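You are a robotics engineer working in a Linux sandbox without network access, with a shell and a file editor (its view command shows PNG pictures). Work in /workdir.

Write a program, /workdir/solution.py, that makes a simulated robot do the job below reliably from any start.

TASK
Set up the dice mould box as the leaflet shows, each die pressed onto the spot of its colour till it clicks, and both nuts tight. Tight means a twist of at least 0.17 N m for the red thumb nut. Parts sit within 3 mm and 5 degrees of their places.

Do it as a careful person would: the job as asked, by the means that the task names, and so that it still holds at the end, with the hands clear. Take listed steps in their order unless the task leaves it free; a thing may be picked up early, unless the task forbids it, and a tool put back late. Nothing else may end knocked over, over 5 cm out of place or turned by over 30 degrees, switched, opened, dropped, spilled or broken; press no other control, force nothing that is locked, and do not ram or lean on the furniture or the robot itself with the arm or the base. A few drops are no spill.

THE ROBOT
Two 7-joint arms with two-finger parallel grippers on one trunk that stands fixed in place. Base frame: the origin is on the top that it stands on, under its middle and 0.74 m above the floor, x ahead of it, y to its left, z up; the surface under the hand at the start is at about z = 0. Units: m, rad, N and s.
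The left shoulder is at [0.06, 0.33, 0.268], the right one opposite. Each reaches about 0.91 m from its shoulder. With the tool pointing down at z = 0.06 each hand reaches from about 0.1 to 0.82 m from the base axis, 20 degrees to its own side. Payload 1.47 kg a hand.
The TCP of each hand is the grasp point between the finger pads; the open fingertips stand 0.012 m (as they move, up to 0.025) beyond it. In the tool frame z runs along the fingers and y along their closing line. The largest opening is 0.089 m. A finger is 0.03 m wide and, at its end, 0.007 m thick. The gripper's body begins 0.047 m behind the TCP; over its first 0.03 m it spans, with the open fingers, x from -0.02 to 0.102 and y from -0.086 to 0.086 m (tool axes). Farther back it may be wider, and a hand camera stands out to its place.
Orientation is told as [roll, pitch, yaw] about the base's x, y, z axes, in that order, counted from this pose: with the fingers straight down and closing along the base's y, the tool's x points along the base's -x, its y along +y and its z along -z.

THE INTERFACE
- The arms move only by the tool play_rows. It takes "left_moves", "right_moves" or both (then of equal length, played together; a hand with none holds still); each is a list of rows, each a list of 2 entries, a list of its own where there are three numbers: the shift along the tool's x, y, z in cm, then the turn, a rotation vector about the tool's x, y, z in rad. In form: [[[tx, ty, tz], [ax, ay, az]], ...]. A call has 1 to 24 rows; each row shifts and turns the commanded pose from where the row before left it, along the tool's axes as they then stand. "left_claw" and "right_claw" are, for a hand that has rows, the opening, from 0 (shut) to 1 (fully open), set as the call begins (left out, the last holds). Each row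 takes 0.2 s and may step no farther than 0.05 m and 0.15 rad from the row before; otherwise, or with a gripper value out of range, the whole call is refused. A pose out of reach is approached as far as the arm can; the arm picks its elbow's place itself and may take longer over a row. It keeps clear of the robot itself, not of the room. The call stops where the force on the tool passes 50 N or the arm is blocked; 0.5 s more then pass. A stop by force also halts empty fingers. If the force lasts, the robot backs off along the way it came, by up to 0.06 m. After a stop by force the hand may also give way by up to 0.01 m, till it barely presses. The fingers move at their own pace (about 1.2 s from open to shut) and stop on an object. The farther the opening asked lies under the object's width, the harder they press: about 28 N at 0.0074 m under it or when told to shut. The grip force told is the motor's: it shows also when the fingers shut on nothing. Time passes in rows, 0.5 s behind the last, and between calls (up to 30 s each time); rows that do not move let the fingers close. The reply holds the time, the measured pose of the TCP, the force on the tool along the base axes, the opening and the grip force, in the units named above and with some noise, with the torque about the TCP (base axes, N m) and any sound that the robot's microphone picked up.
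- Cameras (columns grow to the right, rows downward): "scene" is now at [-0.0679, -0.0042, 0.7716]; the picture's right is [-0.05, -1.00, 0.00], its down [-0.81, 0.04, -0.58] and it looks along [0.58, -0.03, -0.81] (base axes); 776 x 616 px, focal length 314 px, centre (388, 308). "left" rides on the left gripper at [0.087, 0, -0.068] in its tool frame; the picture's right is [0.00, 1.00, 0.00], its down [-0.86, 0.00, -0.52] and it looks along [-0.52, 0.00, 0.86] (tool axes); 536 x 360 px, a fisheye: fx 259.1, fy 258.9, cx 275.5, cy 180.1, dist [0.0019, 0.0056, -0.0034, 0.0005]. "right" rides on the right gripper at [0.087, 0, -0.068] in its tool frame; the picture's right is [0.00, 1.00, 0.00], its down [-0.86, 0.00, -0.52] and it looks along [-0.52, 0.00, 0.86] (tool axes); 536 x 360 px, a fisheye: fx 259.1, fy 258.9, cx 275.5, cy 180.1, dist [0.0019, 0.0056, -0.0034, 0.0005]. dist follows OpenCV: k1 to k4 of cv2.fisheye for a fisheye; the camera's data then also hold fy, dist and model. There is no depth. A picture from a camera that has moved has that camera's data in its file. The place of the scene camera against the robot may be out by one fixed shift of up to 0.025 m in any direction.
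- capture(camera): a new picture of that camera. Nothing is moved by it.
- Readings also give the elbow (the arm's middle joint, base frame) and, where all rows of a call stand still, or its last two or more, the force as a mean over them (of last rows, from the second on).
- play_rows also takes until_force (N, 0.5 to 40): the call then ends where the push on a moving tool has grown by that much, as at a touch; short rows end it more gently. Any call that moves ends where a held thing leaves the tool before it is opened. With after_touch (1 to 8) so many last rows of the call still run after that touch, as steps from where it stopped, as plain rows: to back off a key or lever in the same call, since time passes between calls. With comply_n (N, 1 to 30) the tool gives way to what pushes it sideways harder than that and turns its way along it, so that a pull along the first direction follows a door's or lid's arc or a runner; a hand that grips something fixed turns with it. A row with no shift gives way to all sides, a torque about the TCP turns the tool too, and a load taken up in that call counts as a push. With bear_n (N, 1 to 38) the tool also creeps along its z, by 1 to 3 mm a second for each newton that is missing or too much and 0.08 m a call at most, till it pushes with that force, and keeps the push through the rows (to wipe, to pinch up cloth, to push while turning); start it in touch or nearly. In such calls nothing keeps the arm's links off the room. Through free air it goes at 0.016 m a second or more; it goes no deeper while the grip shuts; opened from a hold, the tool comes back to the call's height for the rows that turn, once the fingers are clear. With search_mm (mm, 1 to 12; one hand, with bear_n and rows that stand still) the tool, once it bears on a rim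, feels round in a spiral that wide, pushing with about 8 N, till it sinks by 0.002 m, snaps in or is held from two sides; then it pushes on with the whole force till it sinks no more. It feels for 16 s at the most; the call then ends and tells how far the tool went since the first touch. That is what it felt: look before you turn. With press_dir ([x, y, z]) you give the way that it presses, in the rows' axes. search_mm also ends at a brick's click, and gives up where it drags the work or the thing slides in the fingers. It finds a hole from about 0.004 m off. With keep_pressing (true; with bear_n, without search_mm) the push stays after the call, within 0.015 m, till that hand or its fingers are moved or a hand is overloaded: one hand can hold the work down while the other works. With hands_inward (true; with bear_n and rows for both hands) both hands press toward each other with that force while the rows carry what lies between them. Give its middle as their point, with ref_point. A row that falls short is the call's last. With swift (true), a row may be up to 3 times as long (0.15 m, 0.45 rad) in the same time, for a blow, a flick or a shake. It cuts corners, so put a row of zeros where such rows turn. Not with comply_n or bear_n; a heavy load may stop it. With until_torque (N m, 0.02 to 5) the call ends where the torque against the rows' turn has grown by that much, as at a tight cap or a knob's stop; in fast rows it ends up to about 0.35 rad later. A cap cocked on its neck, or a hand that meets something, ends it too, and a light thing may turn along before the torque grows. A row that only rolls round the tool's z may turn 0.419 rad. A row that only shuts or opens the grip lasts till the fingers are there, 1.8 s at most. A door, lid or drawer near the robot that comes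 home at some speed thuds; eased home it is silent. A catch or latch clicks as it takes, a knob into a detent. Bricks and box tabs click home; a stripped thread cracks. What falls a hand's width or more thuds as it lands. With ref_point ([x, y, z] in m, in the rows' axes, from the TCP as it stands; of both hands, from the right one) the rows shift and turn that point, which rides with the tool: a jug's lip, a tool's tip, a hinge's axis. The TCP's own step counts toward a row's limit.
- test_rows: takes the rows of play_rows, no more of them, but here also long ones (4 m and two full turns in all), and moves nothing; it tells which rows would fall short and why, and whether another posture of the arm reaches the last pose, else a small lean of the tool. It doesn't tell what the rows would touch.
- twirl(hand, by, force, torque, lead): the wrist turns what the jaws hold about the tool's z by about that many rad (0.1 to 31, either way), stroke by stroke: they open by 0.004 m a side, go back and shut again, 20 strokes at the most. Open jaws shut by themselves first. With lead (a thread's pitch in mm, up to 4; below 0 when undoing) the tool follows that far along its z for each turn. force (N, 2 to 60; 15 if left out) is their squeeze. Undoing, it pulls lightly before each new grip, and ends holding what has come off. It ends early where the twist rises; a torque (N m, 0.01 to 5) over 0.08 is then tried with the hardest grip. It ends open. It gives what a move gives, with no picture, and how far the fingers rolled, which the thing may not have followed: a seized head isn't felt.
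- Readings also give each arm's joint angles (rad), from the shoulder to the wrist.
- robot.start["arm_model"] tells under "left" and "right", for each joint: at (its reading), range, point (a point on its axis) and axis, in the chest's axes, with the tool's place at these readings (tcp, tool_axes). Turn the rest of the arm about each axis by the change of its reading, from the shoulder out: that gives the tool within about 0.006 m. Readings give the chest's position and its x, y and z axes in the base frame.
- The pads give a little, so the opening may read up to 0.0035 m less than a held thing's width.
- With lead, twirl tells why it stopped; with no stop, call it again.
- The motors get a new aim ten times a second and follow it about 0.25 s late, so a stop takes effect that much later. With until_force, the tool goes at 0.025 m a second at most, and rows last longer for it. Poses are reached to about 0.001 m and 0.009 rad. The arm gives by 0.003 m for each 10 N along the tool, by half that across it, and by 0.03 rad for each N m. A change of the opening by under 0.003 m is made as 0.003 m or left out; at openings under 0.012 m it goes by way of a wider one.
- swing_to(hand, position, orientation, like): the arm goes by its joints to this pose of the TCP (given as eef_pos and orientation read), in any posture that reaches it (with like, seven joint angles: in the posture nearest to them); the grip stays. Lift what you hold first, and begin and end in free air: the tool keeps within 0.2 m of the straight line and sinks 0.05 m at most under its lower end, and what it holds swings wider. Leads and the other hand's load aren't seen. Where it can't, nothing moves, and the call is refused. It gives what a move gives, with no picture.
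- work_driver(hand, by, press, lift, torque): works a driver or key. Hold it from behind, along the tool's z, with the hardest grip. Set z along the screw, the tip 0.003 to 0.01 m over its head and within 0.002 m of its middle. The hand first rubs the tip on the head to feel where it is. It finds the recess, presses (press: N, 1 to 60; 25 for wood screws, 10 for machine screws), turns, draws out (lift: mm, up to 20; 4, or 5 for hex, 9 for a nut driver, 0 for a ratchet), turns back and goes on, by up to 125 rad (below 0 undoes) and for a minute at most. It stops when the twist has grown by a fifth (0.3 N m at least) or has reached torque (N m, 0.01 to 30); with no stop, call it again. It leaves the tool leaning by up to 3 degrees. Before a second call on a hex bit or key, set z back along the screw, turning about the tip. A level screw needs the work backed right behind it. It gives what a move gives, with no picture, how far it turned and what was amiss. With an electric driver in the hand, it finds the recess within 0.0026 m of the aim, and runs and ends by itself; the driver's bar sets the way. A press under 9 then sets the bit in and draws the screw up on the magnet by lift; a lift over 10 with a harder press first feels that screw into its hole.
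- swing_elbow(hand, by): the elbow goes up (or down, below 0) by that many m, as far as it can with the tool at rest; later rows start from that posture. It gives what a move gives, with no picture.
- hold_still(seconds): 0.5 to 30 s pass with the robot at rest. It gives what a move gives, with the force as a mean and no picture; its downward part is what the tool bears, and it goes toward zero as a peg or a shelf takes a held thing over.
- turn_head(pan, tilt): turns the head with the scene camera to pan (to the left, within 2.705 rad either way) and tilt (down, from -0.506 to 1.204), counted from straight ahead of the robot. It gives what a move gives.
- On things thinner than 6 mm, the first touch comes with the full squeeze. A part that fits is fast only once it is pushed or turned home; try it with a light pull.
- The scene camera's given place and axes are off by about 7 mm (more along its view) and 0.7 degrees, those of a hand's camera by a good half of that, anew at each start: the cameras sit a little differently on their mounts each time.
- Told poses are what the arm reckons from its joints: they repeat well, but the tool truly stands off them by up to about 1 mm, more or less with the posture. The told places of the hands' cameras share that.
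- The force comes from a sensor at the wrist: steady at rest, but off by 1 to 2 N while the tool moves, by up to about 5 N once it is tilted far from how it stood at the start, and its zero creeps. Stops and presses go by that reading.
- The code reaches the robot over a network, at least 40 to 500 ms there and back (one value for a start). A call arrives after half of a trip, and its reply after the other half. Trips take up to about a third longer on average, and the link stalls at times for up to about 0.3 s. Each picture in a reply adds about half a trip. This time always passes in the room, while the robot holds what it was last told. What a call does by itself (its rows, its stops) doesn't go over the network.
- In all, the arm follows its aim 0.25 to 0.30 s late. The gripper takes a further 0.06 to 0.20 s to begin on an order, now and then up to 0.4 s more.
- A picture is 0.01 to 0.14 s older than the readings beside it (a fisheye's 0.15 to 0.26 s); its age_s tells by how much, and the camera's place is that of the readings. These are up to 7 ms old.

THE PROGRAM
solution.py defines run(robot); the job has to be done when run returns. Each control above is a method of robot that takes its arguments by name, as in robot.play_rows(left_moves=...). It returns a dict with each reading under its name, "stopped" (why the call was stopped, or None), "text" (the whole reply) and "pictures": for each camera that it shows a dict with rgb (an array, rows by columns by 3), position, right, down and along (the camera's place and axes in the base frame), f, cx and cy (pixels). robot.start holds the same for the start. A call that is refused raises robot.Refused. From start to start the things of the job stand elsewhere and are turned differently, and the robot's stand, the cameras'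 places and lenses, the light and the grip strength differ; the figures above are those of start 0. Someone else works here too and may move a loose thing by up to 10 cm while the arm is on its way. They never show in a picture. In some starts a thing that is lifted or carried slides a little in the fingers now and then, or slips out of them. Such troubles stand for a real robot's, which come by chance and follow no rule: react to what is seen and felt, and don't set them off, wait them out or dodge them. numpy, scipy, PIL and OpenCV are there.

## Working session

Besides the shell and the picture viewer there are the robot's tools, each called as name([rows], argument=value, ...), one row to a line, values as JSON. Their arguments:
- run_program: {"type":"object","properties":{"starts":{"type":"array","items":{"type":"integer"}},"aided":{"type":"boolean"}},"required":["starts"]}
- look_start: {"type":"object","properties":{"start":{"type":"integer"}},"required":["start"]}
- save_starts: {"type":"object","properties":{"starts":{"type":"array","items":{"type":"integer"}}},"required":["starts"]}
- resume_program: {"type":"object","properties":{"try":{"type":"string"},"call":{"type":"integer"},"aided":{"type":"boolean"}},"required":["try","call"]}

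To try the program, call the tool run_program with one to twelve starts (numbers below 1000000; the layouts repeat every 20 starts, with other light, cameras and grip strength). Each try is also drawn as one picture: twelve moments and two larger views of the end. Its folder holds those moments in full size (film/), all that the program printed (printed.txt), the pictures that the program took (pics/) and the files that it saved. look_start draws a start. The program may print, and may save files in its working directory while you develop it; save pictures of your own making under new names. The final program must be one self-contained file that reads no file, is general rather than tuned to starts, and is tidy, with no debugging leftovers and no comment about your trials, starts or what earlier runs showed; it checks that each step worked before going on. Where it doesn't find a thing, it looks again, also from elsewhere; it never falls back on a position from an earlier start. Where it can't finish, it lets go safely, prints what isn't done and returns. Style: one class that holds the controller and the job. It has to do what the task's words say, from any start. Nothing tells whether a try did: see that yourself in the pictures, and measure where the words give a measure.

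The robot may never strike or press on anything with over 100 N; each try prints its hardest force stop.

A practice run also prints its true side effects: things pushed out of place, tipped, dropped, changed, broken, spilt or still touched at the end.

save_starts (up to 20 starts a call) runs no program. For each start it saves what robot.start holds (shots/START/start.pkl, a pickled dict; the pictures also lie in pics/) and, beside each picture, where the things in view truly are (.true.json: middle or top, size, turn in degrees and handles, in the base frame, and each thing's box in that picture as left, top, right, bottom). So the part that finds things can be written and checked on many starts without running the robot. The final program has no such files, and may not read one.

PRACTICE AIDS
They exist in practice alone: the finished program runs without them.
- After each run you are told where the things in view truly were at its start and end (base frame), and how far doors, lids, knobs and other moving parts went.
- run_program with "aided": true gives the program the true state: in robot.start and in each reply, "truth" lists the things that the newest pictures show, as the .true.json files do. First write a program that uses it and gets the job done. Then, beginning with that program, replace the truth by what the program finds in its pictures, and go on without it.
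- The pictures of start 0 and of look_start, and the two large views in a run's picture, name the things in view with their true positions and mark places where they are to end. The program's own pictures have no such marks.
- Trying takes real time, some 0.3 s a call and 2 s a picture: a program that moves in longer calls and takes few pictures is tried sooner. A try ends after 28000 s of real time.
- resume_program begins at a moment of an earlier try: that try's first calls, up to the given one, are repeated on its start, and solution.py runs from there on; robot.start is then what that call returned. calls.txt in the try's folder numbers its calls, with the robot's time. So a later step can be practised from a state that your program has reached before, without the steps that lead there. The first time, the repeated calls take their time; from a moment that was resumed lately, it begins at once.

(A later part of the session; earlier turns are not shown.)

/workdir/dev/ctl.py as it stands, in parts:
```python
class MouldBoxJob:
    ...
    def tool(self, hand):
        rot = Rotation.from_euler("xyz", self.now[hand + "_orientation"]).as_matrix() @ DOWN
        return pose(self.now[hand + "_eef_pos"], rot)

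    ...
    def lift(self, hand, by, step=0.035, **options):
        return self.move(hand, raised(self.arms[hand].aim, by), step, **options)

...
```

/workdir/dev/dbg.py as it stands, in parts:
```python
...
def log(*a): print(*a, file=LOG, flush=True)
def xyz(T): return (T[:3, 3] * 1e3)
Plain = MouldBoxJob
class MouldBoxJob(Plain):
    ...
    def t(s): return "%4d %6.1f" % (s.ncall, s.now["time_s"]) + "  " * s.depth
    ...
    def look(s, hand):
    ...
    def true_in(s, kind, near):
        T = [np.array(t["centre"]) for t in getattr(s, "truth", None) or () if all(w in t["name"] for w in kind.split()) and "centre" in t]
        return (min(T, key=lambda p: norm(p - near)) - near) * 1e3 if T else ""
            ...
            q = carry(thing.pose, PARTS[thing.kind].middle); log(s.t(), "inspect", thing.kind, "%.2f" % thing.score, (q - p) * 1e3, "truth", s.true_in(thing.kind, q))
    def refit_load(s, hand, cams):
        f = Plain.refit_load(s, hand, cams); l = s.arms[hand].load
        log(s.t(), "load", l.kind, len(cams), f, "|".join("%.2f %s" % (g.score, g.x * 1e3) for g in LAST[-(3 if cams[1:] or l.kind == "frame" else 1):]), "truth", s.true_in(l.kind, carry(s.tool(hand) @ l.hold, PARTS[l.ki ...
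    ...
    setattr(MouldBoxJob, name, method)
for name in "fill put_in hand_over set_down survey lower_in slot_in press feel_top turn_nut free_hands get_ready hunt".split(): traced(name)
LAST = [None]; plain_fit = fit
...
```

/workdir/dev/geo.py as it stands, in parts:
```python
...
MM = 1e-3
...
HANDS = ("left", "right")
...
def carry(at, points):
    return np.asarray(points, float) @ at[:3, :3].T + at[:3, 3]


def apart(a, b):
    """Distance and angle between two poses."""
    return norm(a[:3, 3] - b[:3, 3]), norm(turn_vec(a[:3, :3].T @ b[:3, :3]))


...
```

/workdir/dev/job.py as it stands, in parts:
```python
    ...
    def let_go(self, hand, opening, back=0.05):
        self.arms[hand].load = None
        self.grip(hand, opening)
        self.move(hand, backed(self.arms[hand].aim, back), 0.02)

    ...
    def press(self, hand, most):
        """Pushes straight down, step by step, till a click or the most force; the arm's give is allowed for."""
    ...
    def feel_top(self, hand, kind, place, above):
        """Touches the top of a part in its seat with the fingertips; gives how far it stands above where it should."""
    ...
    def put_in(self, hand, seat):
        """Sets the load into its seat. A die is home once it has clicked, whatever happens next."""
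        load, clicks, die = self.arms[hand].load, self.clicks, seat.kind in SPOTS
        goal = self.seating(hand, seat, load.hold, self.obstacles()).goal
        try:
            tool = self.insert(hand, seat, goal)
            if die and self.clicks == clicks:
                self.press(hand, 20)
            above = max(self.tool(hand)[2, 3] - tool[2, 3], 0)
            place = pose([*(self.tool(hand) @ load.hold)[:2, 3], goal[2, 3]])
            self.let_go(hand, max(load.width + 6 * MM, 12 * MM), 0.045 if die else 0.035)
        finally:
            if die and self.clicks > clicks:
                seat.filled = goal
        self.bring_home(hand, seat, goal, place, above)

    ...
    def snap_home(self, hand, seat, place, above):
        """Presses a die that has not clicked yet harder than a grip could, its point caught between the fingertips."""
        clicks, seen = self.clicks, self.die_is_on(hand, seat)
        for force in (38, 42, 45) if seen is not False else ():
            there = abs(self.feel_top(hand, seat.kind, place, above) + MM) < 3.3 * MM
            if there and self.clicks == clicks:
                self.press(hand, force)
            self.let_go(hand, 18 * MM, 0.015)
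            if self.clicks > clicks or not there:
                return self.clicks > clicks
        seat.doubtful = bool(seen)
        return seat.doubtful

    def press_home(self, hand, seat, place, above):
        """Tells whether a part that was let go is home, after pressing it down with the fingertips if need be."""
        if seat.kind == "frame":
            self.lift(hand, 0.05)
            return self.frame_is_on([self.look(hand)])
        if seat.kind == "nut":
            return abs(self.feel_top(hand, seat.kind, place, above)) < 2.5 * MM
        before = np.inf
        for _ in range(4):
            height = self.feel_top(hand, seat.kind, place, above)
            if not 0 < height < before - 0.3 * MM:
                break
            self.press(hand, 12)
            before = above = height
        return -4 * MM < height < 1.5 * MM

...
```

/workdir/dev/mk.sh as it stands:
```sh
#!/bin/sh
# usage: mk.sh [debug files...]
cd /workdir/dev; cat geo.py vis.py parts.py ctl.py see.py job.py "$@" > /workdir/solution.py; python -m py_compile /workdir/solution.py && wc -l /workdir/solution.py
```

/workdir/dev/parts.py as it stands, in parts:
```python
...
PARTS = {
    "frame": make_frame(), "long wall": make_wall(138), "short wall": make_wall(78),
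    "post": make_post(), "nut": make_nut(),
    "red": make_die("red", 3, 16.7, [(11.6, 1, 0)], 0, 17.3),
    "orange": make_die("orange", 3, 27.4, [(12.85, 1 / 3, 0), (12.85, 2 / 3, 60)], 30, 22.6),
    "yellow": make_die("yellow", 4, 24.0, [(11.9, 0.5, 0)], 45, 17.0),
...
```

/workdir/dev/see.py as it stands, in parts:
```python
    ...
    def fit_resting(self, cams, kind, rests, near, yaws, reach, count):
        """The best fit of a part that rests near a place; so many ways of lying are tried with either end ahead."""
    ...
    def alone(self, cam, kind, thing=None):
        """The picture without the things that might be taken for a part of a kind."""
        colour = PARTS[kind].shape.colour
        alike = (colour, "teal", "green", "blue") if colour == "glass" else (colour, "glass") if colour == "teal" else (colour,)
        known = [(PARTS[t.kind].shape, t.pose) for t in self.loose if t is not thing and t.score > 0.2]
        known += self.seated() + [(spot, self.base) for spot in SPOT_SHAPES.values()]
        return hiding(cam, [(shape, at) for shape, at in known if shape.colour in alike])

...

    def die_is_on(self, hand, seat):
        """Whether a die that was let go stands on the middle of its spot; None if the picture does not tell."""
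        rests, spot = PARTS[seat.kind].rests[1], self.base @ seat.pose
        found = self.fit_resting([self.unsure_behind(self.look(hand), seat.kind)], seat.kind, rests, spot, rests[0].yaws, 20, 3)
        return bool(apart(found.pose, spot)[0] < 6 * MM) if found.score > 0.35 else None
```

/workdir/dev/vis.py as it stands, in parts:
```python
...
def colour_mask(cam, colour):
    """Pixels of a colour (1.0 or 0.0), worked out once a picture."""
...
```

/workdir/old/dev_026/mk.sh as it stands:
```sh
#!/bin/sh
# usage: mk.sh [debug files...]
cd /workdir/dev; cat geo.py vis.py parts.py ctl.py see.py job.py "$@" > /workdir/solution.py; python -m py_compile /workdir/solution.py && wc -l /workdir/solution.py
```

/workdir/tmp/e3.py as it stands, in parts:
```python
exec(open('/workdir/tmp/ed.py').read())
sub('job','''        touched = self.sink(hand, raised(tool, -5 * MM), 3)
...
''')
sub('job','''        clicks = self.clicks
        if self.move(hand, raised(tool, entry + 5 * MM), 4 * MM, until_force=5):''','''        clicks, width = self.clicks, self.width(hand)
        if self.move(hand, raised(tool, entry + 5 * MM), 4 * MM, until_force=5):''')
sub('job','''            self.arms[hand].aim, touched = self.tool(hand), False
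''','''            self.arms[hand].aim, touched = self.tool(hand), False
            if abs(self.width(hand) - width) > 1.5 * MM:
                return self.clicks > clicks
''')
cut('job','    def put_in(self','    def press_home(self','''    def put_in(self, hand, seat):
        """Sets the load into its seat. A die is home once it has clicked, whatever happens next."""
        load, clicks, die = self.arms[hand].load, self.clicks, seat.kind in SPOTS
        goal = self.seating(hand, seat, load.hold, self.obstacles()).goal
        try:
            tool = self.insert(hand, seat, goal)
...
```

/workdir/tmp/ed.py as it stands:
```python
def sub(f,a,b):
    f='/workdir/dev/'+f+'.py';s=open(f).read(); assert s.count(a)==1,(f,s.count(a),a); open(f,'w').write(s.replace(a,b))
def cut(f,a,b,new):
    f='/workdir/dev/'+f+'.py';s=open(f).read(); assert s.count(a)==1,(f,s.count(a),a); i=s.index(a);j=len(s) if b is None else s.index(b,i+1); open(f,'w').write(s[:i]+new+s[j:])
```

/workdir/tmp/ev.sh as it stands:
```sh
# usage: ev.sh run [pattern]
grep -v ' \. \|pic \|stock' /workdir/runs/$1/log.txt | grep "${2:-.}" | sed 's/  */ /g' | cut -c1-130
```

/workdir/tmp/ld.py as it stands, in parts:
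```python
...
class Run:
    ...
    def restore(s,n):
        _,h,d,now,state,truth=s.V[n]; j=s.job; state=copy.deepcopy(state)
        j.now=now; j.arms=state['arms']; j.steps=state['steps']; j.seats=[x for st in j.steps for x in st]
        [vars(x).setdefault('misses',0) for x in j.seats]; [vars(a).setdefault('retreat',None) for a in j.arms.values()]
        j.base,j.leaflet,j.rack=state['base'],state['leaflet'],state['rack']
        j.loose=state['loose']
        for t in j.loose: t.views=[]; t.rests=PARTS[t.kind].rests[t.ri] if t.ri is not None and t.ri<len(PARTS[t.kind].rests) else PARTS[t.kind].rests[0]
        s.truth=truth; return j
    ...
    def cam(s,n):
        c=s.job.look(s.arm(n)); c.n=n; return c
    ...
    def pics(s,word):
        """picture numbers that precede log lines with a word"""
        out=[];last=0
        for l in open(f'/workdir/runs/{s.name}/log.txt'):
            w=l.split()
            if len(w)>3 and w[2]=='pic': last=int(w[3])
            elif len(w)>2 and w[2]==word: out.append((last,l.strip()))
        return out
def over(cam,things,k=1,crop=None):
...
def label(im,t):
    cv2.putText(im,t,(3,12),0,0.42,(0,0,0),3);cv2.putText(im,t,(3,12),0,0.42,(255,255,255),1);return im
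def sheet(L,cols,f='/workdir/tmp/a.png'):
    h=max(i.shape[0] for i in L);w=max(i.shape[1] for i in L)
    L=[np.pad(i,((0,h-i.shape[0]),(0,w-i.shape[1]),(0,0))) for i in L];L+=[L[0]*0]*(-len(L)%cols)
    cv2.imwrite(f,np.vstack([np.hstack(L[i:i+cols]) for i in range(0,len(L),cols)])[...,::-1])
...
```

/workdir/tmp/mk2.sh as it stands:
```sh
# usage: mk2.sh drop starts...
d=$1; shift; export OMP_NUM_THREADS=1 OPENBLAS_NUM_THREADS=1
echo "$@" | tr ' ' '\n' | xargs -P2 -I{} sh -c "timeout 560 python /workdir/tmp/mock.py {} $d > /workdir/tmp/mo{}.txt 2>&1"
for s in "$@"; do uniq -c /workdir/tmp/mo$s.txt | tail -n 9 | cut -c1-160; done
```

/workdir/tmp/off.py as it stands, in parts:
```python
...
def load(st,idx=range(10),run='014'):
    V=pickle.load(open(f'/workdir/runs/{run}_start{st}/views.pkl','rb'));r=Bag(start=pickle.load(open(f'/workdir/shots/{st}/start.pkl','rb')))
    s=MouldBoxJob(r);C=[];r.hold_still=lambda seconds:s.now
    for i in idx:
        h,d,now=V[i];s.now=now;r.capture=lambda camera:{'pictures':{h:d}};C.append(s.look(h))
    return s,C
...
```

```bash
cd /workdir; cat tmp/mock.py | head -150
```

```text
import sys,os,pickle
exec(open('/workdir/tmp/off.py').read())
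exec(''.join(open(f'/workdir/dev/{f}.py').read() for f in ('ctl','see','job')))
RGB=dict(red=(.75,.1,.1),orange=(.9,.4,.08),yellow=(.9,.75,.1),green=(.15,.6,.2),teal=(.1,.6,.62),blue=(.12,.3,.8),purple=(.45,.2,.7),pink=(.9,.5,.7),white=(.82,.82,.82),black=(.08,.08,.08),glass=(.4,.58,.63))
TILES=solid('white',*[box(a*119.4/4,(a+1)*119.4/4,b*64.4/2,(b+1)*64.4/2,.6,BASE_TOP-.2) for a in range(-4,4) for b in range(-2,2)],step=30)
class Mock:
    class Refused(Exception): pass
    def __init__(m,st,seed,drop):
        f=f'/workdir/tmp/world{st}.pkl'
        if not os.path.exists(f):
            s,C=load(st);s.find_leaflet(C);s.find_base(C);s.find_table(C);s.find_rack(C);s.take_stock(C)
            pickle.dump((s.leaflet,s.base,s.rack,[(t.kind,t.pose) for t in s.loose],s.free_table),open(f,'wb'))
        m.leaflet,m.base,m.rack,L,m.free=pickle.load(open(f,'rb'));m.things=[Bag(kind=k,pose=flat_pose(*p[:2,3],0) if k=='nut' else p,by={},snapped=False,turned=0) for k,p in L]
        [t.pose.__setitem__((2,3),t.pose[2,3]-carry(t.pose,PARTS[t.kind].shape.points)[:,2].min()+.005*('wall' in t.kind)) for t in m.things]
        m.start=pickle.load(open(f'/workdir/shots/{st}/start.pkl','rb'));m.k=MouldBoxJob(m);m.rng=np.random.default_rng(seed);m.drop=drop
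        m.cmd={h:m.k.tool(h) for h in HANDS};m.at=dict(m.cmd);m.w={h:.089 for h in HANDS};m.q={h:m.k.joints(h) for h in HANDS};m.t=0;m.F={h:0 for h in HANDS}
        m.lens=m.start['pictures']['left'];m.mount=inv(m.cmd['left'])@pose(m.lens['position'],np.array([m.lens[k] for k in('right','down','along')]).T)
        m.eye={h:pose(m.rng.normal(0,.002,3),turn(m.rng.normal(0,.004,3))) for h in HANDS}
    def reply(m,stop=None,**k):
        r=dict(time_s=m.t,stopped=stop,**k)
        for h in HANDS:
            q=m.k.posture(h,m.at[h]);m.q[h]=m.q[h] if q is None else q
            r.update({h+'_eef_pos':m.at[h][:3,3],h+'_orientation':Rotation.from_matrix(m.at[h][:3,:3]@DOWN).as_euler('xyz'),h+'_joint angles':m.q[h],h+'_grip_width':m.w[h],h+'_wrist_force':[0,0,m.F[h]]})
        return r
    def held(m,h): return next((t for t in m.things if h in t.by),None)
    def place(m,h):
        T=m.cmd[h];t=m.held(h);pen=0;heard={}
        if t:
            P=T@t.by[h];part=PARTS[t.kind];low=carry(P,part.shape.points)[:,2].min();l=carry(inv(m.base),carry(P,part.middle));floor=.005 if 'wall' in t.kind and norm(P[:2,3]-m.rack[:2,3])<.12 else 0
            for s in m.k.seats:
                if s.kind==t.kind and norm(l[:2]-s.pose[:2,3])<.02: floor=s.pose[2,3]+(0 if norm(l[:2]-s.pose[:2,3])<.002 else part.entry)
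            pen=max(floor-low,0) if len(t.by)==1 else 0
        else:
            for o in m.things:
                c=carry(inv(T),carry(o.pose,PARTS[o.kind].shape.cloud));tip=finger_tip(m.w[h])
                u=(abs(c[:,0])<.015)&(abs(c[:,1])>m.w[h]/2-1e-4)&(abs(c[:,1])<m.w[h]/2+.007)&(c[:,2]<tip)&(c[:,2]>tip-.03)
                if u.any() and tip-c[u,2].min()>pen: pen=tip-c[u,2].min();t=o
        m.F[h]=pen*3300;m.at[h]=raised(T,pen)
        if t and h in t.by: t.pose=m.at[h]@t.by[h]
        if t and t.kind in SPOTS and m.F[h]>m.snap and not t.snapped and abs(t.pose[2,3]-.0141)<.002: t.snapped=True;m.heard={'heard':'snap'}
    def claw(m,h,w):
        t=m.held(h)
        if t and w>m.w[h]:
            del t.by[h]
            if not t.by and t.kind=='nut' and abs(t.pose[2,2])<.95: t.pose=flat_pose(*t.pose[:2,3],0)
            if not t.by and 'wall' in t.kind and abs(t.pose[2,2])<.95: t.pose=flat_pose(*t.pose[:2,3],heading(t.pose[:3,0]))@PARTS[t.kind].rests[1][0].pose
        elif t: return
        elif w<m.w[h]:
            for o in m.things:
                c=carry(inv(m.at[h]),carry(o.pose,PARTS[o.kind].shape.cloud));u=(abs(c[:,0])<.015)&(abs(c[:,1])<m.w[h]/2)&(c[:,2]<finger_tip(np.ptp(c[:,1]).clip(0,.05)))&(c[:,2]>-.017)
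                if u.any() and np.ptp(c[u,1])>w:
                    H=inv(m.at[h])@o.pose;w=np.ptp(c[u,1])
                    if 'wall' in o.kind or o.kind in('post','frame'):
                        a=H[:3,abs(H[1,:3]).argmax()];a=a*np.sign(a[1]);H=turned_about(UP*.017,turn(np.cross(a,LEFT)))@H;c=carry(H,PARTS[o.kind].shape.cloud);w=np.ptp(c[u,1]);w=.004 if w<.005 else w
                    o.by[h]=pose([0,-(H[1,3] if w<.005 else (c[u,1].max()+c[u,1].min())/2),0])@H;o.n=m.rng.integers(8,20) if m.rng.random()<m.drop else 1e9;break
        m.w[h]=w
    def play_rows(m,until_force=None,bear_n=None,search_mm=None,**k):
        h='left' if 'left_moves' in k else 'right';m.heard={};m.t+=.7;F0=m.F[h];assert 1<=len(k[h+'_moves'])<=24
        if h+'_claw' in k: m.claw(h,k[h+'_claw']*.089);m.t+=.3
        for sh,ro in k[h+'_moves']:
            if norm(sh)>5 or norm(ro)>.15: raise m.Refused('step %.1f %.2f'%(norm(sh),norm(ro)))
            m.cmd[h]=m.cmd[h]@pose(np.array(sh)/100,turn(ro));m.place(h);m.t+=.2;t=m.held(h)
            if t and len(t.by)==1 and norm(sh)>1:
                t.n-=1
                if t.n<0:
                    del t.by[h];m.w[h]=0;rs=PARTS[t.kind].rests;rs=rs[0 if t.kind in SPOTS or t.kind=='frame' else m.rng.integers(1,3) if t.kind=='nut' else 1]
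                    p=np.argwhere(m.free>.07 if 'wall' in t.kind or t.kind=='frame' else m.free>.035);p=np.c_[MAP_X[p[:,0]],MAP_Y[p[:,1]]];p=p[(p[:,0]>.25)];p=p[norm(p-t.pose[:2,3]+m.rng.normal(0,.03,2)).argmin()]
                    t.pose=flat_pose(*p,m.rng.uniform(0,7))@rs[0].pose;return m.reply(f'stopped ({h} hand): the held thing left the tool')
            if until_force and m.F[h]-F0>until_force: m.cmd[h]=m.at[h];m.place(h);return m.reply('changed by as much as was asked',**m.heard)
            if m.F[h]>50: m.cmd[h]=m.at[h];m.place(h);return m.reply('force')
        return m.reply(**m.heard)
    def test_rows(m,**k): assert all(1<=len(v)<=24 for v in k.values()); return {'text':'every row is in reach'}
    def hold_still(m,seconds): m.t+=seconds; return m.reply()
    def swing_to(m,hand,position,orientation,like):
        m.cmd[hand]=pose(position,Rotation.from_euler('xyz',orientation).as_matrix()@DOWN);m.place(hand);m.t+=3;return m.reply()
    def twirl(m,hand,by,force,torque,lead):
        t=min((t for t in m.things if t.kind=='nut'),key=lambda t:norm(t.pose[:3,3]-m.at[hand][:3,3]));a=min(by,37-t.turned);t.turned+=a;m.t+=4*a+3
        t.pose=raised(t.pose,-a/6283);m.cmd[hand]=raised(m.cmd[hand],-a/6283);m.w[hand]=.038;m.place(hand)
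        return m.reply('rose to the torque asked for' if a<by else None,**{'fingers rolled':a})
    def capture(m,camera):
        L=m.lens;told=m.at[camera]@m.mount;cam=Bag(pose=told@m.eye[camera],dist=np.array(L['dist']),focal=2*np.array([L['f'],L['fy']]),centre=2*np.array([L['cx'],L['cy']])+.5)
        im=np.zeros((720,1072,3),np.float32)+np.float32([.62,.55,.41])
        def draw(sh,T,c=None):
            px=project(cam,carry(T,sh.cloud))
            for p in sh.patches:
                if (carry(inv(cam.pose)@T,sh.cloud[p])[:,2]>0).any(): cv2.fillConvexPoly(im,cv2.convexHull(np.round(px[p]*8).astype(np.int32)),RGB[c or sh.colour],shift=3)
        draw(LEAFLET,m.leaflet)
        for y in range(-170,170,60): draw(Bag(cloud=carry(SHEET,grid((22,62),(y,y+45),(0,)))*MM,patches=[np.arange(4)]),m.leaflet,'teal')
        draw(RACK,m.rack);draw(TILES,m.base)
        for s in SPOT_SHAPES.values(): draw(s,m.base)
        for t in sorted(m.things,key=lambda t:-norm(carry(t.pose,PARTS[t.kind].middle)-cam.pose[:3,3])):
            inrack='wall' in t.kind and abs(t.pose[2,3]-.005)<.003 and t.pose[2,2]>.9
            draw(PARTS[t.kind].rests[0][0].look if inrack else PARTS[t.kind].shape,t.pose)
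        im=cv2.resize(im,(536,360),interpolation=cv2.INTER_AREA)
        return {'pictures':{camera:{**L,'rgb':(im*255).astype('uint8'),'position':told[:3,3],'right':told[:3,0],'down':told[:3,1],'along':told[:3,2]}}}
st=int(sys.argv[1]);drop=float(sys.argv[2]) if len(sys.argv)>2 else 0;seed=int(sys.argv[3]) if len(sys.argv)>3 else 0
m=Mock(st,seed,drop);m.snap=12 if st%2 else 30
os.makedirs(f'/workdir/tmp/mock{st}',exist_ok=True);os.chdir(f'/workdir/tmp/mock{st}')
exec(open('/workdir/dev/dbg.py').read());SAVE=False;JOINT_GIVE=0;TOOL_GIVE=1/3300
print('== start',st);run(m)
```

```bash
cd /workdir; python - <<'E'
s=open('/workdir/dev/dbg.py').read()
s=s.replace('free_hands get_ready hunt"','free_hands get_ready hunt probe die_is_on"')
s=s.replace('''    def refit_load(s, hand, cams):''','''    def fit_resting(s, cams, kind, rests, near, yaws, reach, count):
        f = Plain.fit_resting(s, cams, kind, rests, near, yaws, reach, count)
        if reach == 20: log(s.t(), "on spot", kind, "%.2f" % f.score, xyz(f.pose) - xyz(near), "truth", s.true_in(kind, carry(f.pose, PARTS[kind].middle)))
        return f
    def refit_load(s, hand, cams):''')
open('/workdir/dev/dbg.py','w').write(s)
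E
sh dev/mk.sh dbg.py; sh tmp/mk2.sh 0 2 18; grep -h "on spot" tmp/mock2/log.txt tmp/mock18/log.txt
```

```text
1880 /workdir/solution.py
      1 == start 2
      1 Done.
      1 t=1518 calls=917 pics=94 cpu=69 mem=559
      1 == start 18
      1 Done.
      1 t=1501 calls=933 pics=97 cpu=64 mem=553
 145  159.2       on spot green 0.97 [-0.3 -0.1  0.1] truth 
 198  226.8       on spot yellow 0.85 [-0.2  0.4  0. ] truth 
 254  302.0       on spot orange 0.95 [-0.3  0.4  0.1] truth 
 309  375.0       on spot red 0.61 [1.1 1.  0. ] truth 
 365  450.7       on spot purple 0.87 [ 0.4 -0.1  0.1] truth 
 421  530.6       on spot blue 0.97 [-0.  0.  0.] truth 
 496  643.2       on spot pink 0.95 [-0.3  0.2  0.1] truth 
 159  174.7       on spot green 0.98 [-0.5  0.1  0.1] truth 
 213  249.1       on spot yellow 0.34 [-14.4   4.4   0. ] truth 
 268  320.3       on spot orange 0.83 [-0.1  0.2  0.1] truth 
 323  394.4       on spot red 0.31 [-14.1   4.4  -0. ] truth 
 393  488.8       on spot purple 0.90 [-0.1 -0.3  0.1] truth 
 463  585.4       on spot blue 0.95 [-0.2 -0.   0.1] truth 
 533  683.8       on spot pink 0.85 [-0.2  0.   0.1] truth 
```

```bash
cd /workdir; cat > tmp/e4.py <<'E'
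exec(open('/workdir/tmp/ed.py').read())
cut('see','    def die_is_on(self',None,'''    def die_is_on(self, hand, seat):
        """Whether a die that was let go is seen standing on the middle of its spot."""
        rests, spot = PARTS[seat.kind].rests[1], self.base @ seat.pose
        found = self.fit_resting([self.alone(self.look(hand), seat.kind)], seat.kind, rests, spot, rests[0].yaws, 3, 4)
        return found.score > 0.45 and apart(found.pose, spot)[0] < 4 * MM

''')
cut('job','        clicks, seen = self.clicks, self.die_is_on','    def press_home(self','''        clicks = self.clicks
        for force in (38, 42, 45):
            there = abs(self.feel_top(hand, seat.kind, place, above) + MM) < 3.3 * MM
            if there and self.clicks == clicks:
                self.press(hand, force)
            self.let_go(hand, 18 * MM, 0.015)
            if self.clicks > clicks or not there:
                return self.clicks > clicks
        self.lift(hand, 0.02)
        seat.doubtful = self.die_is_on(hand, seat)
        return seat.doubtful

''')
sub('job','0.045 if die else 0.035)','0.035)')
sub('dbg','reach == 20','reach == 3')
E
python tmp/e4.py; sh dev/mk.sh dbg.py; sh tmp/mk2.sh 0.25 3 7
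```

```text
1881 /workdir/solution.py
      1 == start 3
      1 Setback: stopped (right hand): the held thing left the tool
      1 Done.
      1 t=1461 calls=881 pics=99 cpu=78 mem=563
      1 == start 7
      1 Setback: stopped (right hand): the held thing left the tool
      1 Setback: stopped (left hand): the held thing left the tool
      1 Setback: stopped (right hand): the held thing left the tool
      1 Done.
      1 t=1607 calls=1052 pics=132 cpu=95 mem=559
```

run_program(starts=[30,32,33,35,37,39], aided=true)

```text
start 30: the program ran to its end; ended at 1806 s after 1048 calls; force stops 0; side effects: none; picture: runs/027_start30/film.png
truly, at the start (base frame, m): mould base middle [0.513, -0.025, 0.044], turned 86.0 degrees; grooved post middle [0.632, 0.48, 0.029], turned 66.0 degrees; grooved post middle [0.365, 0.475, 0.029], turned -120.0 degrees; grooved post middle [0.587, 0.225, 0.029], turned 88.0 degrees; grooved post middle [0.647, 0.044, 0.029], turned -47.0 degrees; long acrylic wall middle [0.454, 0.246, 0.03], turned 91.0 degrees; long acrylic wall middle [0.51, 0.246, 0.03], turned 91.0 degrees; short acrylic wall middle [0.452, 0.381, 0.03], turned 91.0 degrees; short acrylic wall middle [0.508, 0.381, 0.03], turned 91.0 degrees; clamp frame middle [0.254, -0.3, 0.005], turned -167.0 degrees; red four-sided die middle [0.356, -0.098, 0.006], turned 83.0 degrees; orange six-sided die middle [0.599, -0.218, 0.01], turned -162.0 degrees; yellow eight-sided die middle [0.351, 0.014, 0.009], turned -56.0 degrees; green ten-sided die middle [0.624, -0.427, 0.01], turned 76.0 degrees; pink percentile die middle [0.318, -0.044, 0.01], turned -95.0 degrees; blue twelve-sided die middle [0.622, -0.026, 0.01], turned 40.0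 degrees
truly, at the end (base frame, m): mould base middle [0.501, -0.029, 0.044], turned 86.0 degrees; grooved post middle [0.542, -0.107, 0.036], turned 86.0 degrees; grooved post middle [0.461, 0.049, 0.035], turned 176.0 degrees; grooved post middle [0.551, 0.043, 0.036], turned 86.0 degrees; grooved post middle [0.452, -0.101, 0.035], turned -94.0 degrees; long acrylic wall middle [0.546, -0.031, 0.039], turned 87.0 degrees; long acrylic wall middle [0.457, -0.027, 0.039], turned 86.0 degrees; short acrylic wall middle [0.506, 0.046, 0.039], turned -4.0 degrees; short acrylic wall middle [0.498, -0.104, 0.039], turned 177.0 degrees; clamp frame middle [0.502, -0.029, 0.069], turned -94.0 degrees; red four-sided die middle [0.482, -0.075, 0.03], turned -83.0 degrees; orange six-sided die middle [0.483, -0.044, 0.035], turned 99.0 degrees; yellow eight-sided die middle [0.485, -0.012, 0.033], turned 23.0 degrees; green ten-sided die middle [0.486, 0.02, 0.033], turned -147.0 degrees; pink percentile die middle [0.515, -0.064, 0.033], turned 176.0 degrees; blue twelve-sided die middle [0.517, -0.03, 0.033], turned 119.0 degrees
Setback: stopped in row 2 (right hand): the held thing left the tool; the commanded pose is now the measured one
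Setback: stopped in row 3 (right hand): the held thing left the tool; the commanded pose is now the measured one
Setback: stopped in row 6 (left hand): the held thing left the tool; the commanded pose is now the measured one
Setback: the short wall part is not where it was
Done.
t=1806 calls=1048 pics=130 cpu=87 mem=550

start 32: the program ran to its end; ended at 1692 s after 858 calls; force stops 0; side effects: none; picture: runs/027_start32/film.png
truly, at the start (base frame, m): mould base middle [0.436, 0.062, 0.044], turned 1.0 degrees; grooved post middle [0.598, 0.275, 0.029], turned -43.0 degrees; grooved post middle [0.574, -0.071, 0.029], turned 48.0 degrees; grooved post middle [0.659, 0.107, 0.029], turned 176.0 degrees; grooved post middle [0.575, 0.352, 0.029], turned 139.0 degrees; long acrylic wall middle [0.452, 0.238, 0.03], turned 100.0 degrees; long acrylic wall middle [0.507, 0.248, 0.03], turned 100.0 degrees; short acrylic wall middle [0.429, 0.371, 0.03], turned 100.0 degrees; short acrylic wall middle [0.484, 0.381, 0.03], turned 100.0 degrees; clamp frame middle [0.46, -0.184, 0.005], turned -86.0 degrees; red four-sided die middle [0.645, -0.065, 0.006], turned -30.0 degrees; orange six-sided die middle [0.593, 0.173, 0.01], turned 66.0 degrees; yellow eight-sided die middle [0.353, -0.271, 0.009], turned -24.0 degrees; green ten-sided die middle [0.642, -0.223, 0.01], turned 36.0 degrees; pink percentile die middle [0.677, -0.332, 0.01], turned 15.0 degrees; blue twelve-sided die middle [0.596, -0.402, 0.01], turned 43.0 degrees
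truly, at the end (base frame, m): mould base middle [0.431, 0.061, 0.044], turned 1.0 degrees; grooved post middle [0.506, 0.107, 0.035], turned 1.0 degrees; grooved post middle [0.357, 0.015, 0.036], turned 90.0 degrees; grooved post middle [0.356, 0.105, 0.035], turned -179.0 degrees; grooved post middle [0.507, 0.017, 0.036], turned 91.0 degrees; long acrylic wall middle [0.432, 0.106, 0.039], turned 1.0 degrees; long acrylic wall middle [0.432, 0.015, 0.039], turned -179.0 degrees; short acrylic wall middle [0.506, 0.061, 0.039], turned 90.0 degrees; short acrylic wall middle [0.357, 0.06, 0.039], turned 90.0 degrees; clamp frame middle [0.431, 0.062, 0.069], turned 0.0 degrees; orange six-sided die middle [0.415, 0.079, 0.035], turned 15.0 degrees; yellow eight-sided die middle [0.447, 0.079, 0.033], turned -63.0 degrees; green ten-sided die middle [0.479, 0.08, 0.033], turned -163.0 degrees; pink percentile die middle [0.397, 0.045, 0.033], turned -110.0 degrees; blue twelve-sided die middle [0.431, 0.045, 0.033], turned -177.0 degrees; purple twenty-sided die middle [0.465, 0.045, 0.034], turned 126.0 degrees
Done.
t=1692 calls=858 pics=89 cpu=63 mem=556

start 33: the program ran to its end; ended at 1898 s after 873 calls; force stops 0; side effects: none; picture: runs/027_start33/film.png
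truly, at the start (base frame, m): mould base middle [0.535, 0.073, 0.044], turned 88.0 degrees; grooved post middle [0.287, 0.278, 0.029], turned 136.0 degrees; grooved post middle [0.604, 0.416, 0.029], turned -36.0 degrees; grooved post middle [0.645, 0.081, 0.029], turned -84.0 degrees; grooved post middle [0.619, 0.58, 0.029], turned 154.0 degrees; long acrylic wall middle [0.382, 0.375, 0.03], turned 92.0 degrees; long acrylic wall middle [0.438, 0.376, 0.03], turned 92.0 degrees; short acrylic wall middle [0.378, 0.51, 0.03], turned 92.0 degrees; short acrylic wall middle [0.434, 0.511, 0.03], turned 92.0 degrees; clamp frame middle [0.398, -0.228, 0.005], turned 90.0 degrees; red four-sided die middle [0.651, -0.329, 0.006], turned -115.0 degrees; orange six-sided die middle [0.639, -0.096, 0.01], turned 142.0 degrees; yellow eight-sided die middle [0.528, -0.258, 0.009], turned 115.0 degrees; green ten-sided die middle [0.491, -0.108, 0.01], turned -77.0 degrees; pink percentile die middle [0.592, -0.257, 0.01], turned 131.0 degrees; blue twelve-sided die middle [0.405, -0.051, 0.01], turned -142.0 degrees
truly, at the end (base frame, m): mould base middle [0.529, 0.075, 0.044], turned 88.0 degrees; grooved post middle [0.482, 0.001, 0.035], turned 178.0 degrees; grooved post middle [0.486, 0.151, 0.036], turned -2.0 degrees; grooved post middle [0.572, -0.001, 0.035], turned -91.0 degrees; grooved post middle [0.576, 0.149, 0.035], turned 178.0 degrees; long acrylic wall middle [0.574, 0.074, 0.039], turned 88.0 degrees; long acrylic wall middle [0.484, 0.076, 0.039], turned -92.0 degrees; short acrylic wall middle [0.527, 0.0, 0.039], turned -2.0 degrees; short acrylic wall middle [0.532, 0.15, 0.039], turned 179.0 degrees; clamp frame middle [0.529, 0.075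, 0.069], turned -92.0 degrees; red four-sided die middle [0.51, 0.026, 0.03], turned 155.0 degrees; orange six-sided die middle [0.51, 0.059, 0.035], turned 55.0 degrees; yellow eight-sided die middle [0.511, 0.091, 0.033], turned 130.0 degrees; green ten-sided die middle [0.512, 0.123, 0.033], turned -175.0 degrees; pink percentile die middle [0.544, 0.04, 0.033], turned 142.0 degrees; blue twelve-sided die middle [0.545, 0.074, 0.033], turned 63.0 degrees
Setback: no post part is in reach
Done.
t=1898 calls=873 pics=95 cpu=59 mem=553

start 35: the program ran to its end; ended at 1889 s after 847 calls; force stops 0; side effects: none; picture: runs/027_start35/film.png
truly, at the start (base frame, m): mould base middle [0.5, 0.0, 0.044], turned 90.0 degrees; grooved post middle [0.63, -0.055, 0.029], turned 47.0 degrees; grooved post middle [0.254, 0.365, 0.029], turned 123.0 degrees; grooved post middle [0.592, 0.324, 0.029], turned -85.0 degrees; grooved post middle [0.361, 0.084, 0.029], turned 57.0 degrees; long acrylic wall middle [0.441, 0.269, 0.03], turned 90.0 degrees; long acrylic wall middle [0.497, 0.268, 0.03], turned 90.0 degrees; short acrylic wall middle [0.442, 0.404, 0.03], turned 90.0 degrees; short acrylic wall middle [0.498, 0.403, 0.03], turned 90.0 degrees; clamp frame middle [0.372, -0.334, 0.005], turned -166.0 degrees; red four-sided die middle [0.368, -0.125, 0.006], turned 13.0 degrees; orange six-sided die middle [0.629, 0.058, 0.01], turned 106.0 degrees; yellow eight-sided die middle [0.62, -0.39, 0.009], turned 61.0 degrees; green ten-sided die middle [0.597, -0.267, 0.01], turned 152.0 degrees; pink percentile die middle [0.663, -0.149, 0.01], turned 5.0 degrees; blue twelve-sided die middle [0.599, -0.171, 0.01], turned 113.0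 degrees
truly, at the end (base frame, m): mould base middle [0.497, 0.002, 0.044], turned 90.0 degrees; grooved post middle [0.542, 0.076, 0.036], turned 90.0 degrees; grooved post middle [0.542, -0.073, 0.036], turned -1.0 degrees; grooved post middle [0.452, -0.073, 0.035], turned 180.0 degrees; grooved post middle [0.452, 0.077, 0.035], turned 90.0 degrees; long acrylic wall middle [0.452, 0.002, 0.039], turned -90.0 degrees; long acrylic wall middle [0.541, 0.001, 0.039], turned 90.0 degrees; short acrylic wall middle [0.497, -0.074, 0.039], turned 0.0 degrees; short acrylic wall middle [0.497, 0.076, 0.039], turned 180.0 degrees; clamp frame middle [0.498, 0.002, 0.069], turned -90.0 degrees; red four-sided die middle [0.48, -0.047, 0.03], turned -156.0 degrees; orange six-sided die middle [0.479, -0.014, 0.035], turned 89.0 degrees; yellow eight-sided die middle [0.479, 0.018, 0.033], turned -153.0 degrees; green ten-sided die middle [0.479, 0.05, 0.033], turned -143.0 degrees; pink percentile die middle [0.513, -0.032, 0.033], turned -176.0 degrees; blue twelve-sided die middle [0.513, 0.002, 0.033], turned 27.0 degrees
Done.
t=1889 calls=847 pics=87 cpu=68 mem=555

start 37: the program ran to its end; ended at 1638 s after 834 calls; force stops 0; side effects: none; picture: runs/027_start37/film.png
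truly, at the start (base frame, m): mould base middle [0.497, 0.005, 0.044], turned 79.0 degrees; grooved post middle [0.377, 0.023, 0.029], turned -118.0 degrees; grooved post middle [0.408, 0.2, 0.029], turned 59.0 degrees; grooved post middle [0.634, 0.294, 0.029], turned -67.0 degrees; grooved post middle [0.417, 0.381, 0.029], turned -149.0 degrees; long acrylic wall middle [0.504, 0.253, 0.03], turned 99.0 degrees; long acrylic wall middle [0.559, 0.261, 0.03], turned 99.0 degrees; short acrylic wall middle [0.483, 0.386, 0.03], turned 99.0 degrees; short acrylic wall middle [0.538, 0.395, 0.03], turned 99.0 degrees; clamp frame middle [0.357, -0.272, 0.005], turned -178.0 degrees; red four-sided die middle [0.667, -0.094, 0.006], turned 50.0 degrees; orange six-sided die middle [0.659, -0.277, 0.01], turned -2.0 degrees; yellow eight-sided die middle [0.586, -0.462, 0.009], turned -156.0 degrees; green ten-sided die middle [0.6, -0.3, 0.01], turned -30.0 degrees; pink percentile die middle [0.538, -0.333, 0.01], turned 60.0 degrees; blue twelve-sided die middle [0.539, -0.192, 0.01], turned -34.0 degrees
truly, at the end (base frame, m): mould base middle [0.495, 0.008, 0.044], turned 78.0 degrees; grooved post middle [0.465, 0.09, 0.036], turned -102.0 degrees; grooved post middle [0.435, -0.056, 0.035], turned 79.0 degrees; grooved post middle [0.524, -0.075, 0.035], turned -102.0 degrees; grooved post middle [0.554, 0.072, 0.035], turned 168.0 degrees; long acrylic wall middle [0.45, 0.017, 0.039], turned 78.0 degrees; long acrylic wall middle [0.539, -0.001, 0.039], turned 79.0 degrees; short acrylic wall middle [0.51, 0.081, 0.039], turned 169.0 degrees; short acrylic wall middle [0.48, -0.066, 0.039], turned 168.0 degrees; clamp frame middle [0.495, 0.008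, 0.069], turned -102.0 degrees; red four-sided die middle [0.467, -0.037, 0.03], turned 145.0 degrees; orange six-sided die middle [0.474, -0.004, 0.035], turned -149.0 degrees; yellow eight-sided die middle [0.48, 0.027, 0.033], turned -165.0 degrees; green ten-sided die middle [0.487, 0.059, 0.033], turned -155.0 degrees; pink percentile die middle [0.503, -0.028, 0.033], turned -4.0 degrees; blue twelve-sided die middle [0.51, 0.005, 0.033], turned -156.0 degrees
Done.
t=1638 calls=834 pics=88 cpu=64 mem=551

start 39: the program ran to its end; ended at 1650 s after 1243 calls; force stops 0; side effects: mb nut1 on the floor; picture: runs/027_start39/film.png
truly, at the start (base frame, m): mould base middle [0.531, -0.145, 0.044], turned -178.0 degrees; grooved post middle [0.612, 0.114, 0.029], turned -118.0 degrees; grooved post middle [0.477, 0.424, 0.029], turned 149.0 degrees; grooved post middle [0.622, 0.169, 0.029], turned -90.0 degrees; grooved post middle [0.61, 0.268, 0.029], turned 25.0 degrees; long acrylic wall middle [0.376, 0.154, 0.03], turned 68.0 degrees; long acrylic wall middle [0.428, 0.133, 0.03], turned 68.0 degrees; short acrylic wall middle [0.427, 0.279, 0.03], turned 68.0 degrees; short acrylic wall middle [0.479, 0.258, 0.03], turned 68.0 degrees; clamp frame middle [0.291, -0.336, 0.005], turned -17.0 degrees; red four-sided die middle [0.436, 0.006, 0.006], turned -143.0 degrees; orange six-sided die middle [0.541, -0.255, 0.01], turned 67.0 degrees; yellow eight-sided die middle [0.423, -0.045, 0.009], turned -62.0 degrees; green ten-sided die middle [0.554, -0.392, 0.01], turned 41.0 degrees; pink percentile die middle [0.554, 0.055, 0.01], turned -116.0 degrees; blue twelve-sided die middle [0.623, -0.374, 0.01], turned 61.0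 degrees
truly, at the end (base frame, m): mould base middle [0.53, -0.145, 0.044], turned -178.0 degrees; grooved post middle [0.457, -0.192, 0.036], turned -88.0 degrees; grooved post middle [0.454, -0.102, 0.036], turned 93.0 degrees; grooved post middle [0.604, -0.097, 0.036], turned -89.0 degrees; grooved post middle [0.607, -0.187, 0.036], turned 93.0 degrees; long acrylic wall middle [0.531, -0.189, 0.039], turned 2.0 degrees; long acrylic wall middle [0.528, -0.099, 0.039], turned 2.0 degrees; short acrylic wall middle [0.605, -0.142, 0.039], turned 92.0 degrees; clamp frame middle [0.531, -0.145, 0.069], turned 2.0 degrees; red four-sided die middle [0.58, -0.162, 0.03], turned -169.0 degrees; orange six-sided die middle [0.547, -0.162, 0.035], turned 149.0 degrees; yellow eight-sided die middle [0.515, -0.163, 0.033], turned 119.0 degrees; pink percentile die middle [0.564, -0.128, 0.033], turned 160.0 degrees; blue twelve-sided die middle [0.53, -0.129, 0.033], turned 126.0 degrees; purple twenty-sided die middle [0.496, -0.13, 0.034], turned 51.0 degrees; red thumb nut middle [0.426, -0.149, 0.087], turned -62.0 degrees
Setback: the nut part sits askew in the fingers
Setback: the nut part sits askew in the fingers
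Setback: the nut part is not home
Setback: no nut part is in reach
Setback: no nut part is in reach
Setback: no nut part is in reach
Not done: the nut part, tightening the nuts.
t=1650 calls=1243 pics=170 cpu=105 mem=550
```

```bash
cd /workdir; n=$(grep "fill nut" runs/027_start39/log.txt | head -1 | awk '{print $1}'); sh tmp/ev.sh 027_start39 | awk -v n=$n '$1>=n' | head -90; ls runs/027_start39 runs/027_start39/pics | head -20
```

```text
 768 1127.1 fill nut
 769 1127.1 choose nut right True 1.8 [615.6 58.5 30.1] open 41
 773 1130.8 inspect nut 0.88 [-0. 1.6 0.1] truth 
 774 1130.8 choose nut right True 1.6 [615.5 60.1 30.2] open 41
 777 1136.6 put_in right nut
 781 1140.9 base True 0.75 [0.8 0.3 0. ] -3.1
 781 1140.9 load nut 1 True 0.39 [ 0.6 -0. 0. 0. -1.4 0. ] truth 
 781 1140.9 lower_in right 0.008
 785 1147.3 lower_in -> True
 787 1149.6 feel_top right nut 0
 790 1154.5 feel_top -> -6.715430040185599e-05
 791 1155.5 fill nut
 794 1158.8 choose nut left False 9.2 [641.2 394.5 29.2] open 41
 799 1164.5 inspect nut 0.74 [0.5 0.7 0.5] truth 
 800 1164.5 choose nut left False 8.7 [641.7 395.2 29.7] open 41
 803 1170.4 set_down left
 808 1182.8 fill nut
 812 1188.6 choose nut right True 1.2 [349.7 -0.1 30.5] open 41
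 817 1195.2 inspect nut 0.89 [-0.3 -1.6 -0.3] truth 
 818 1195.2 choose nut right True 0.6 [349.5 -1.6 30.1] open 41
 821 1201.1 put_in right nut
 825 1205.8 base True 0.67 [-0.5 1.1 0. ] 1.9
 825 1205.8 load nut 1 False 0.20 [ 0.3 -0.1 0. 0. -0.5 -0. ] truth 
 831 1215.5 side 1 base 0.62 [-0.5 0.8 -1.5 -0.9 -0.3 0.3] cpu 0.4
 831 1215.5 load nut 2 False 0.19 [ 0.2 -0. 0.2 -0. -0.4 0. ]|0.23 [ -0.5 -0. 0.9 0. -130.4 0. ]|0.27 [ -3.4 -0. -1.5 0.3 -172.5 -
 831 1215.5 !! put_in the nut part sits askew in the fingers
 831 1215.5 !! fill the nut part sits askew in the fingers
 831 1215.5 free_hands
 833 1217.0 set_down right
 840 1232.1 survey nut
 884 1268.2 base True 0.72 [-0.2 -0.5 0. ] 1.4
 884 1268.2 fill nut
 885 1268.2 choose nut right True 1.1 [350.1 0.2 30.1] open 41
 890 1277.8 inspect nut 0.90 [-0.2 -0.7 0.1] truth 
 891 1277.8 choose nut right True 0.5 [349.9 -0.6 30.2] open 41
 895 1281.1 inspect nut 0.88 [ 0.1 0.2 -0.1] truth 
 896 1281.1 choose nut right True 0.4 [349.9 -0.4 30.1] open 41
 900 1284.1 inspect nut 0.82 [-0. 0.2 -0.1] truth 
 901 1284.1 choose nut right True 0.3 [349.9 -0.1 30. ] open 41
 904 1290.2 put_in right nut
 908 1295.1 base True 0.68 [0.5 0.5 0. ] -0.6
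 908 1295.1 load nut 1 False 0.22 [ 0.6 -0.1 0. 0. -0.8 -0. ] truth 
 914 1306.1 side 1 base 0.63 [-0.4 0.9 -1.4 -0.2 0. 0.9] cpu 0.4
 914 1306.1 load nut 2 False 0.19 [ 0.2 -0.1 0.4 0. -0.7 -0. ]|0.23 [ -0.3 -0. 0.9 0. -154.5 0.1]|0.25 [ -2.7 -0. -2.1 0.2 -182.1 
 914 1306.1 !! put_in the nut part sits askew in the fingers
 914 1306.1 !! fill the nut part sits askew in the fingers
 914 1306.1 free_hands
 916 1307.6 set_down right
 923 1322.7 survey nut
 967 1359.9 base True 0.73 [-0.5 -0.7 0. ] 0.6
 967 1359.9 fill nut
 968 1359.9 choose nut right True 1.0 [424.6 -25.3 30. ] open 41
 973 1370.5 inspect nut 0.88 [ 0.1 -0.5 0.2] truth 
 974 1370.5 choose nut right True 0.4 [424.7 -25.8 30.2] open 41
 977 1377.1 put_in right nut
 981 1381.5 base True 0.67 [0.3 0.8 0. ] -1.5
 981 1381.5 load nut 1 False 0.19 [ 0.8 -0.1 0. 0.1 -0.6 -0. ] truth 
 987 1391.9 side 1 base 0.63 [-0.7 1.2 -1.1 -0.7 -0. 0.6] cpu 0.4
 987 1391.9 load nut 2 True 0.19 [ 0.5 -0.1 0.5 0.1 -0.5 -0.1]|0.24 [ -0.5 -0.1 1.7 0.1 -161.5 -0.1]|0.28 [ -2.9 -0.1 -1. 0.4 -198
 987 1391.9 lower_in right 0.008
 991 1398.2 lower_in -> True
 993 1401.0 feel_top right nut 0.0015775376330723484
 996 1407.2 feel_top -> -inf
 997 1408.2 !! put_in the nut part is not home
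 997 1408.2 !! fill the nut part is not home
 997 1408.2 free_hands
1001 1413.3 survey nut
1045 1450.0 base True 0.77 [-0.3 -0.9 0. ] 0.4
1045 1450.0 hunt nut 
1045 1450.0 hunt -> False
1082 1488.8 base True 0.75 [0. 0. 0.] 0.2
1082 1488.8 hunt nut 
1082 1488.8 hunt -> False
1082 1488.8 fill nut
1082 1488.8 !! fill no nut part is in reach
1082 1488.8 free_hands
1082 1488.8 survey nut
1127 1531.7 base True 0.73 [0.1 0.1 0. ] 0.6
1127 1531.7 hunt nut 
1127 1531.7 hunt -> False
1163 1568.3 base True 0.73 [-0. 0. 0.] 0.0
1163 1568.3 hunt nut 
1163 1568.3 hunt -> False
1163 1568.3 fill nut
1163 1568.3 !! fill no nut part is in reach
1163 1568.3 free_hands
1163 1568.3 survey nut
1207 1610.4 base True 0.74 [-0.1 0.1 0. ] 0.4
1207 1610.4 hunt nut 
1207 1610.4 hunt -> False
runs/027_start39:
calls.txt
film
film.png
log.txt
pics
printed.txt
solution.py
views0.pkl
views1.pkl
views2.pkl

runs/027_start39/pics:
000_left.json
000_left.png
000_right.json
000_right.png
000_scene.json
000_scene.png
010_left.json
```

```bash
cd /workdir; cat > tmp/q5.py <<'E'
exec(open('/workdir/tmp/ld.py').read())
r=Run('027_start39'); L=[]
for n,l in r.pics('load'):
    if 'nut' not in l: continue
    print(n,l[:60])
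    j=r.restore(n); cam=r.cam(n); h=[h for h in HANDS if j.arms[h].load][0]; T=j.tool(h)@j.arms[h].load.hold
    c=j.alone(cam,'nut'); k=3 if cam.hand==h else 6
    L.append(label(over(c,[(PARTS['nut'].shape,T)],k,(carry(T,PARTS['nut'].middle),150//k)),str(n)))
    m=Bag(**vars(c)); m.rgb=np.dstack([colour_mask(c,'red')]*3)
    L.append(over(m,[(PARTS['nut'].shape,T)],k,(carry(T,PARTS['nut'].middle),150//k)))
sheet(L[:12],4)
E
OMP_NUM_THREADS=1 timeout 500 python tmp/q5.py
```

```text
84 781 1140.9     load nut 1 True 0.39 [ 0.6 -0.   0.   0.  -1.
87 825 1205.8     load nut 1 False 0.20 [ 0.3 -0.1  0.   0.  -0
88 831 1215.5     load nut 2 False 0.19 [ 0.2 -0.   0.2 -0.  -0
102 908 1295.1     load nut 1 False 0.22 [ 0.6 -0.1  0.   0.  -0
103 914 1306.1     load nut 2 False 0.19 [ 0.2 -0.1  0.4  0.  -0
115 981 1381.5     load nut 1 False 0.19 [ 0.8 -0.1  0.   0.1 -0
116 987 1391.9     load nut 2 True 0.19 [ 0.5 -0.1  0.5  0.1 -0.
```

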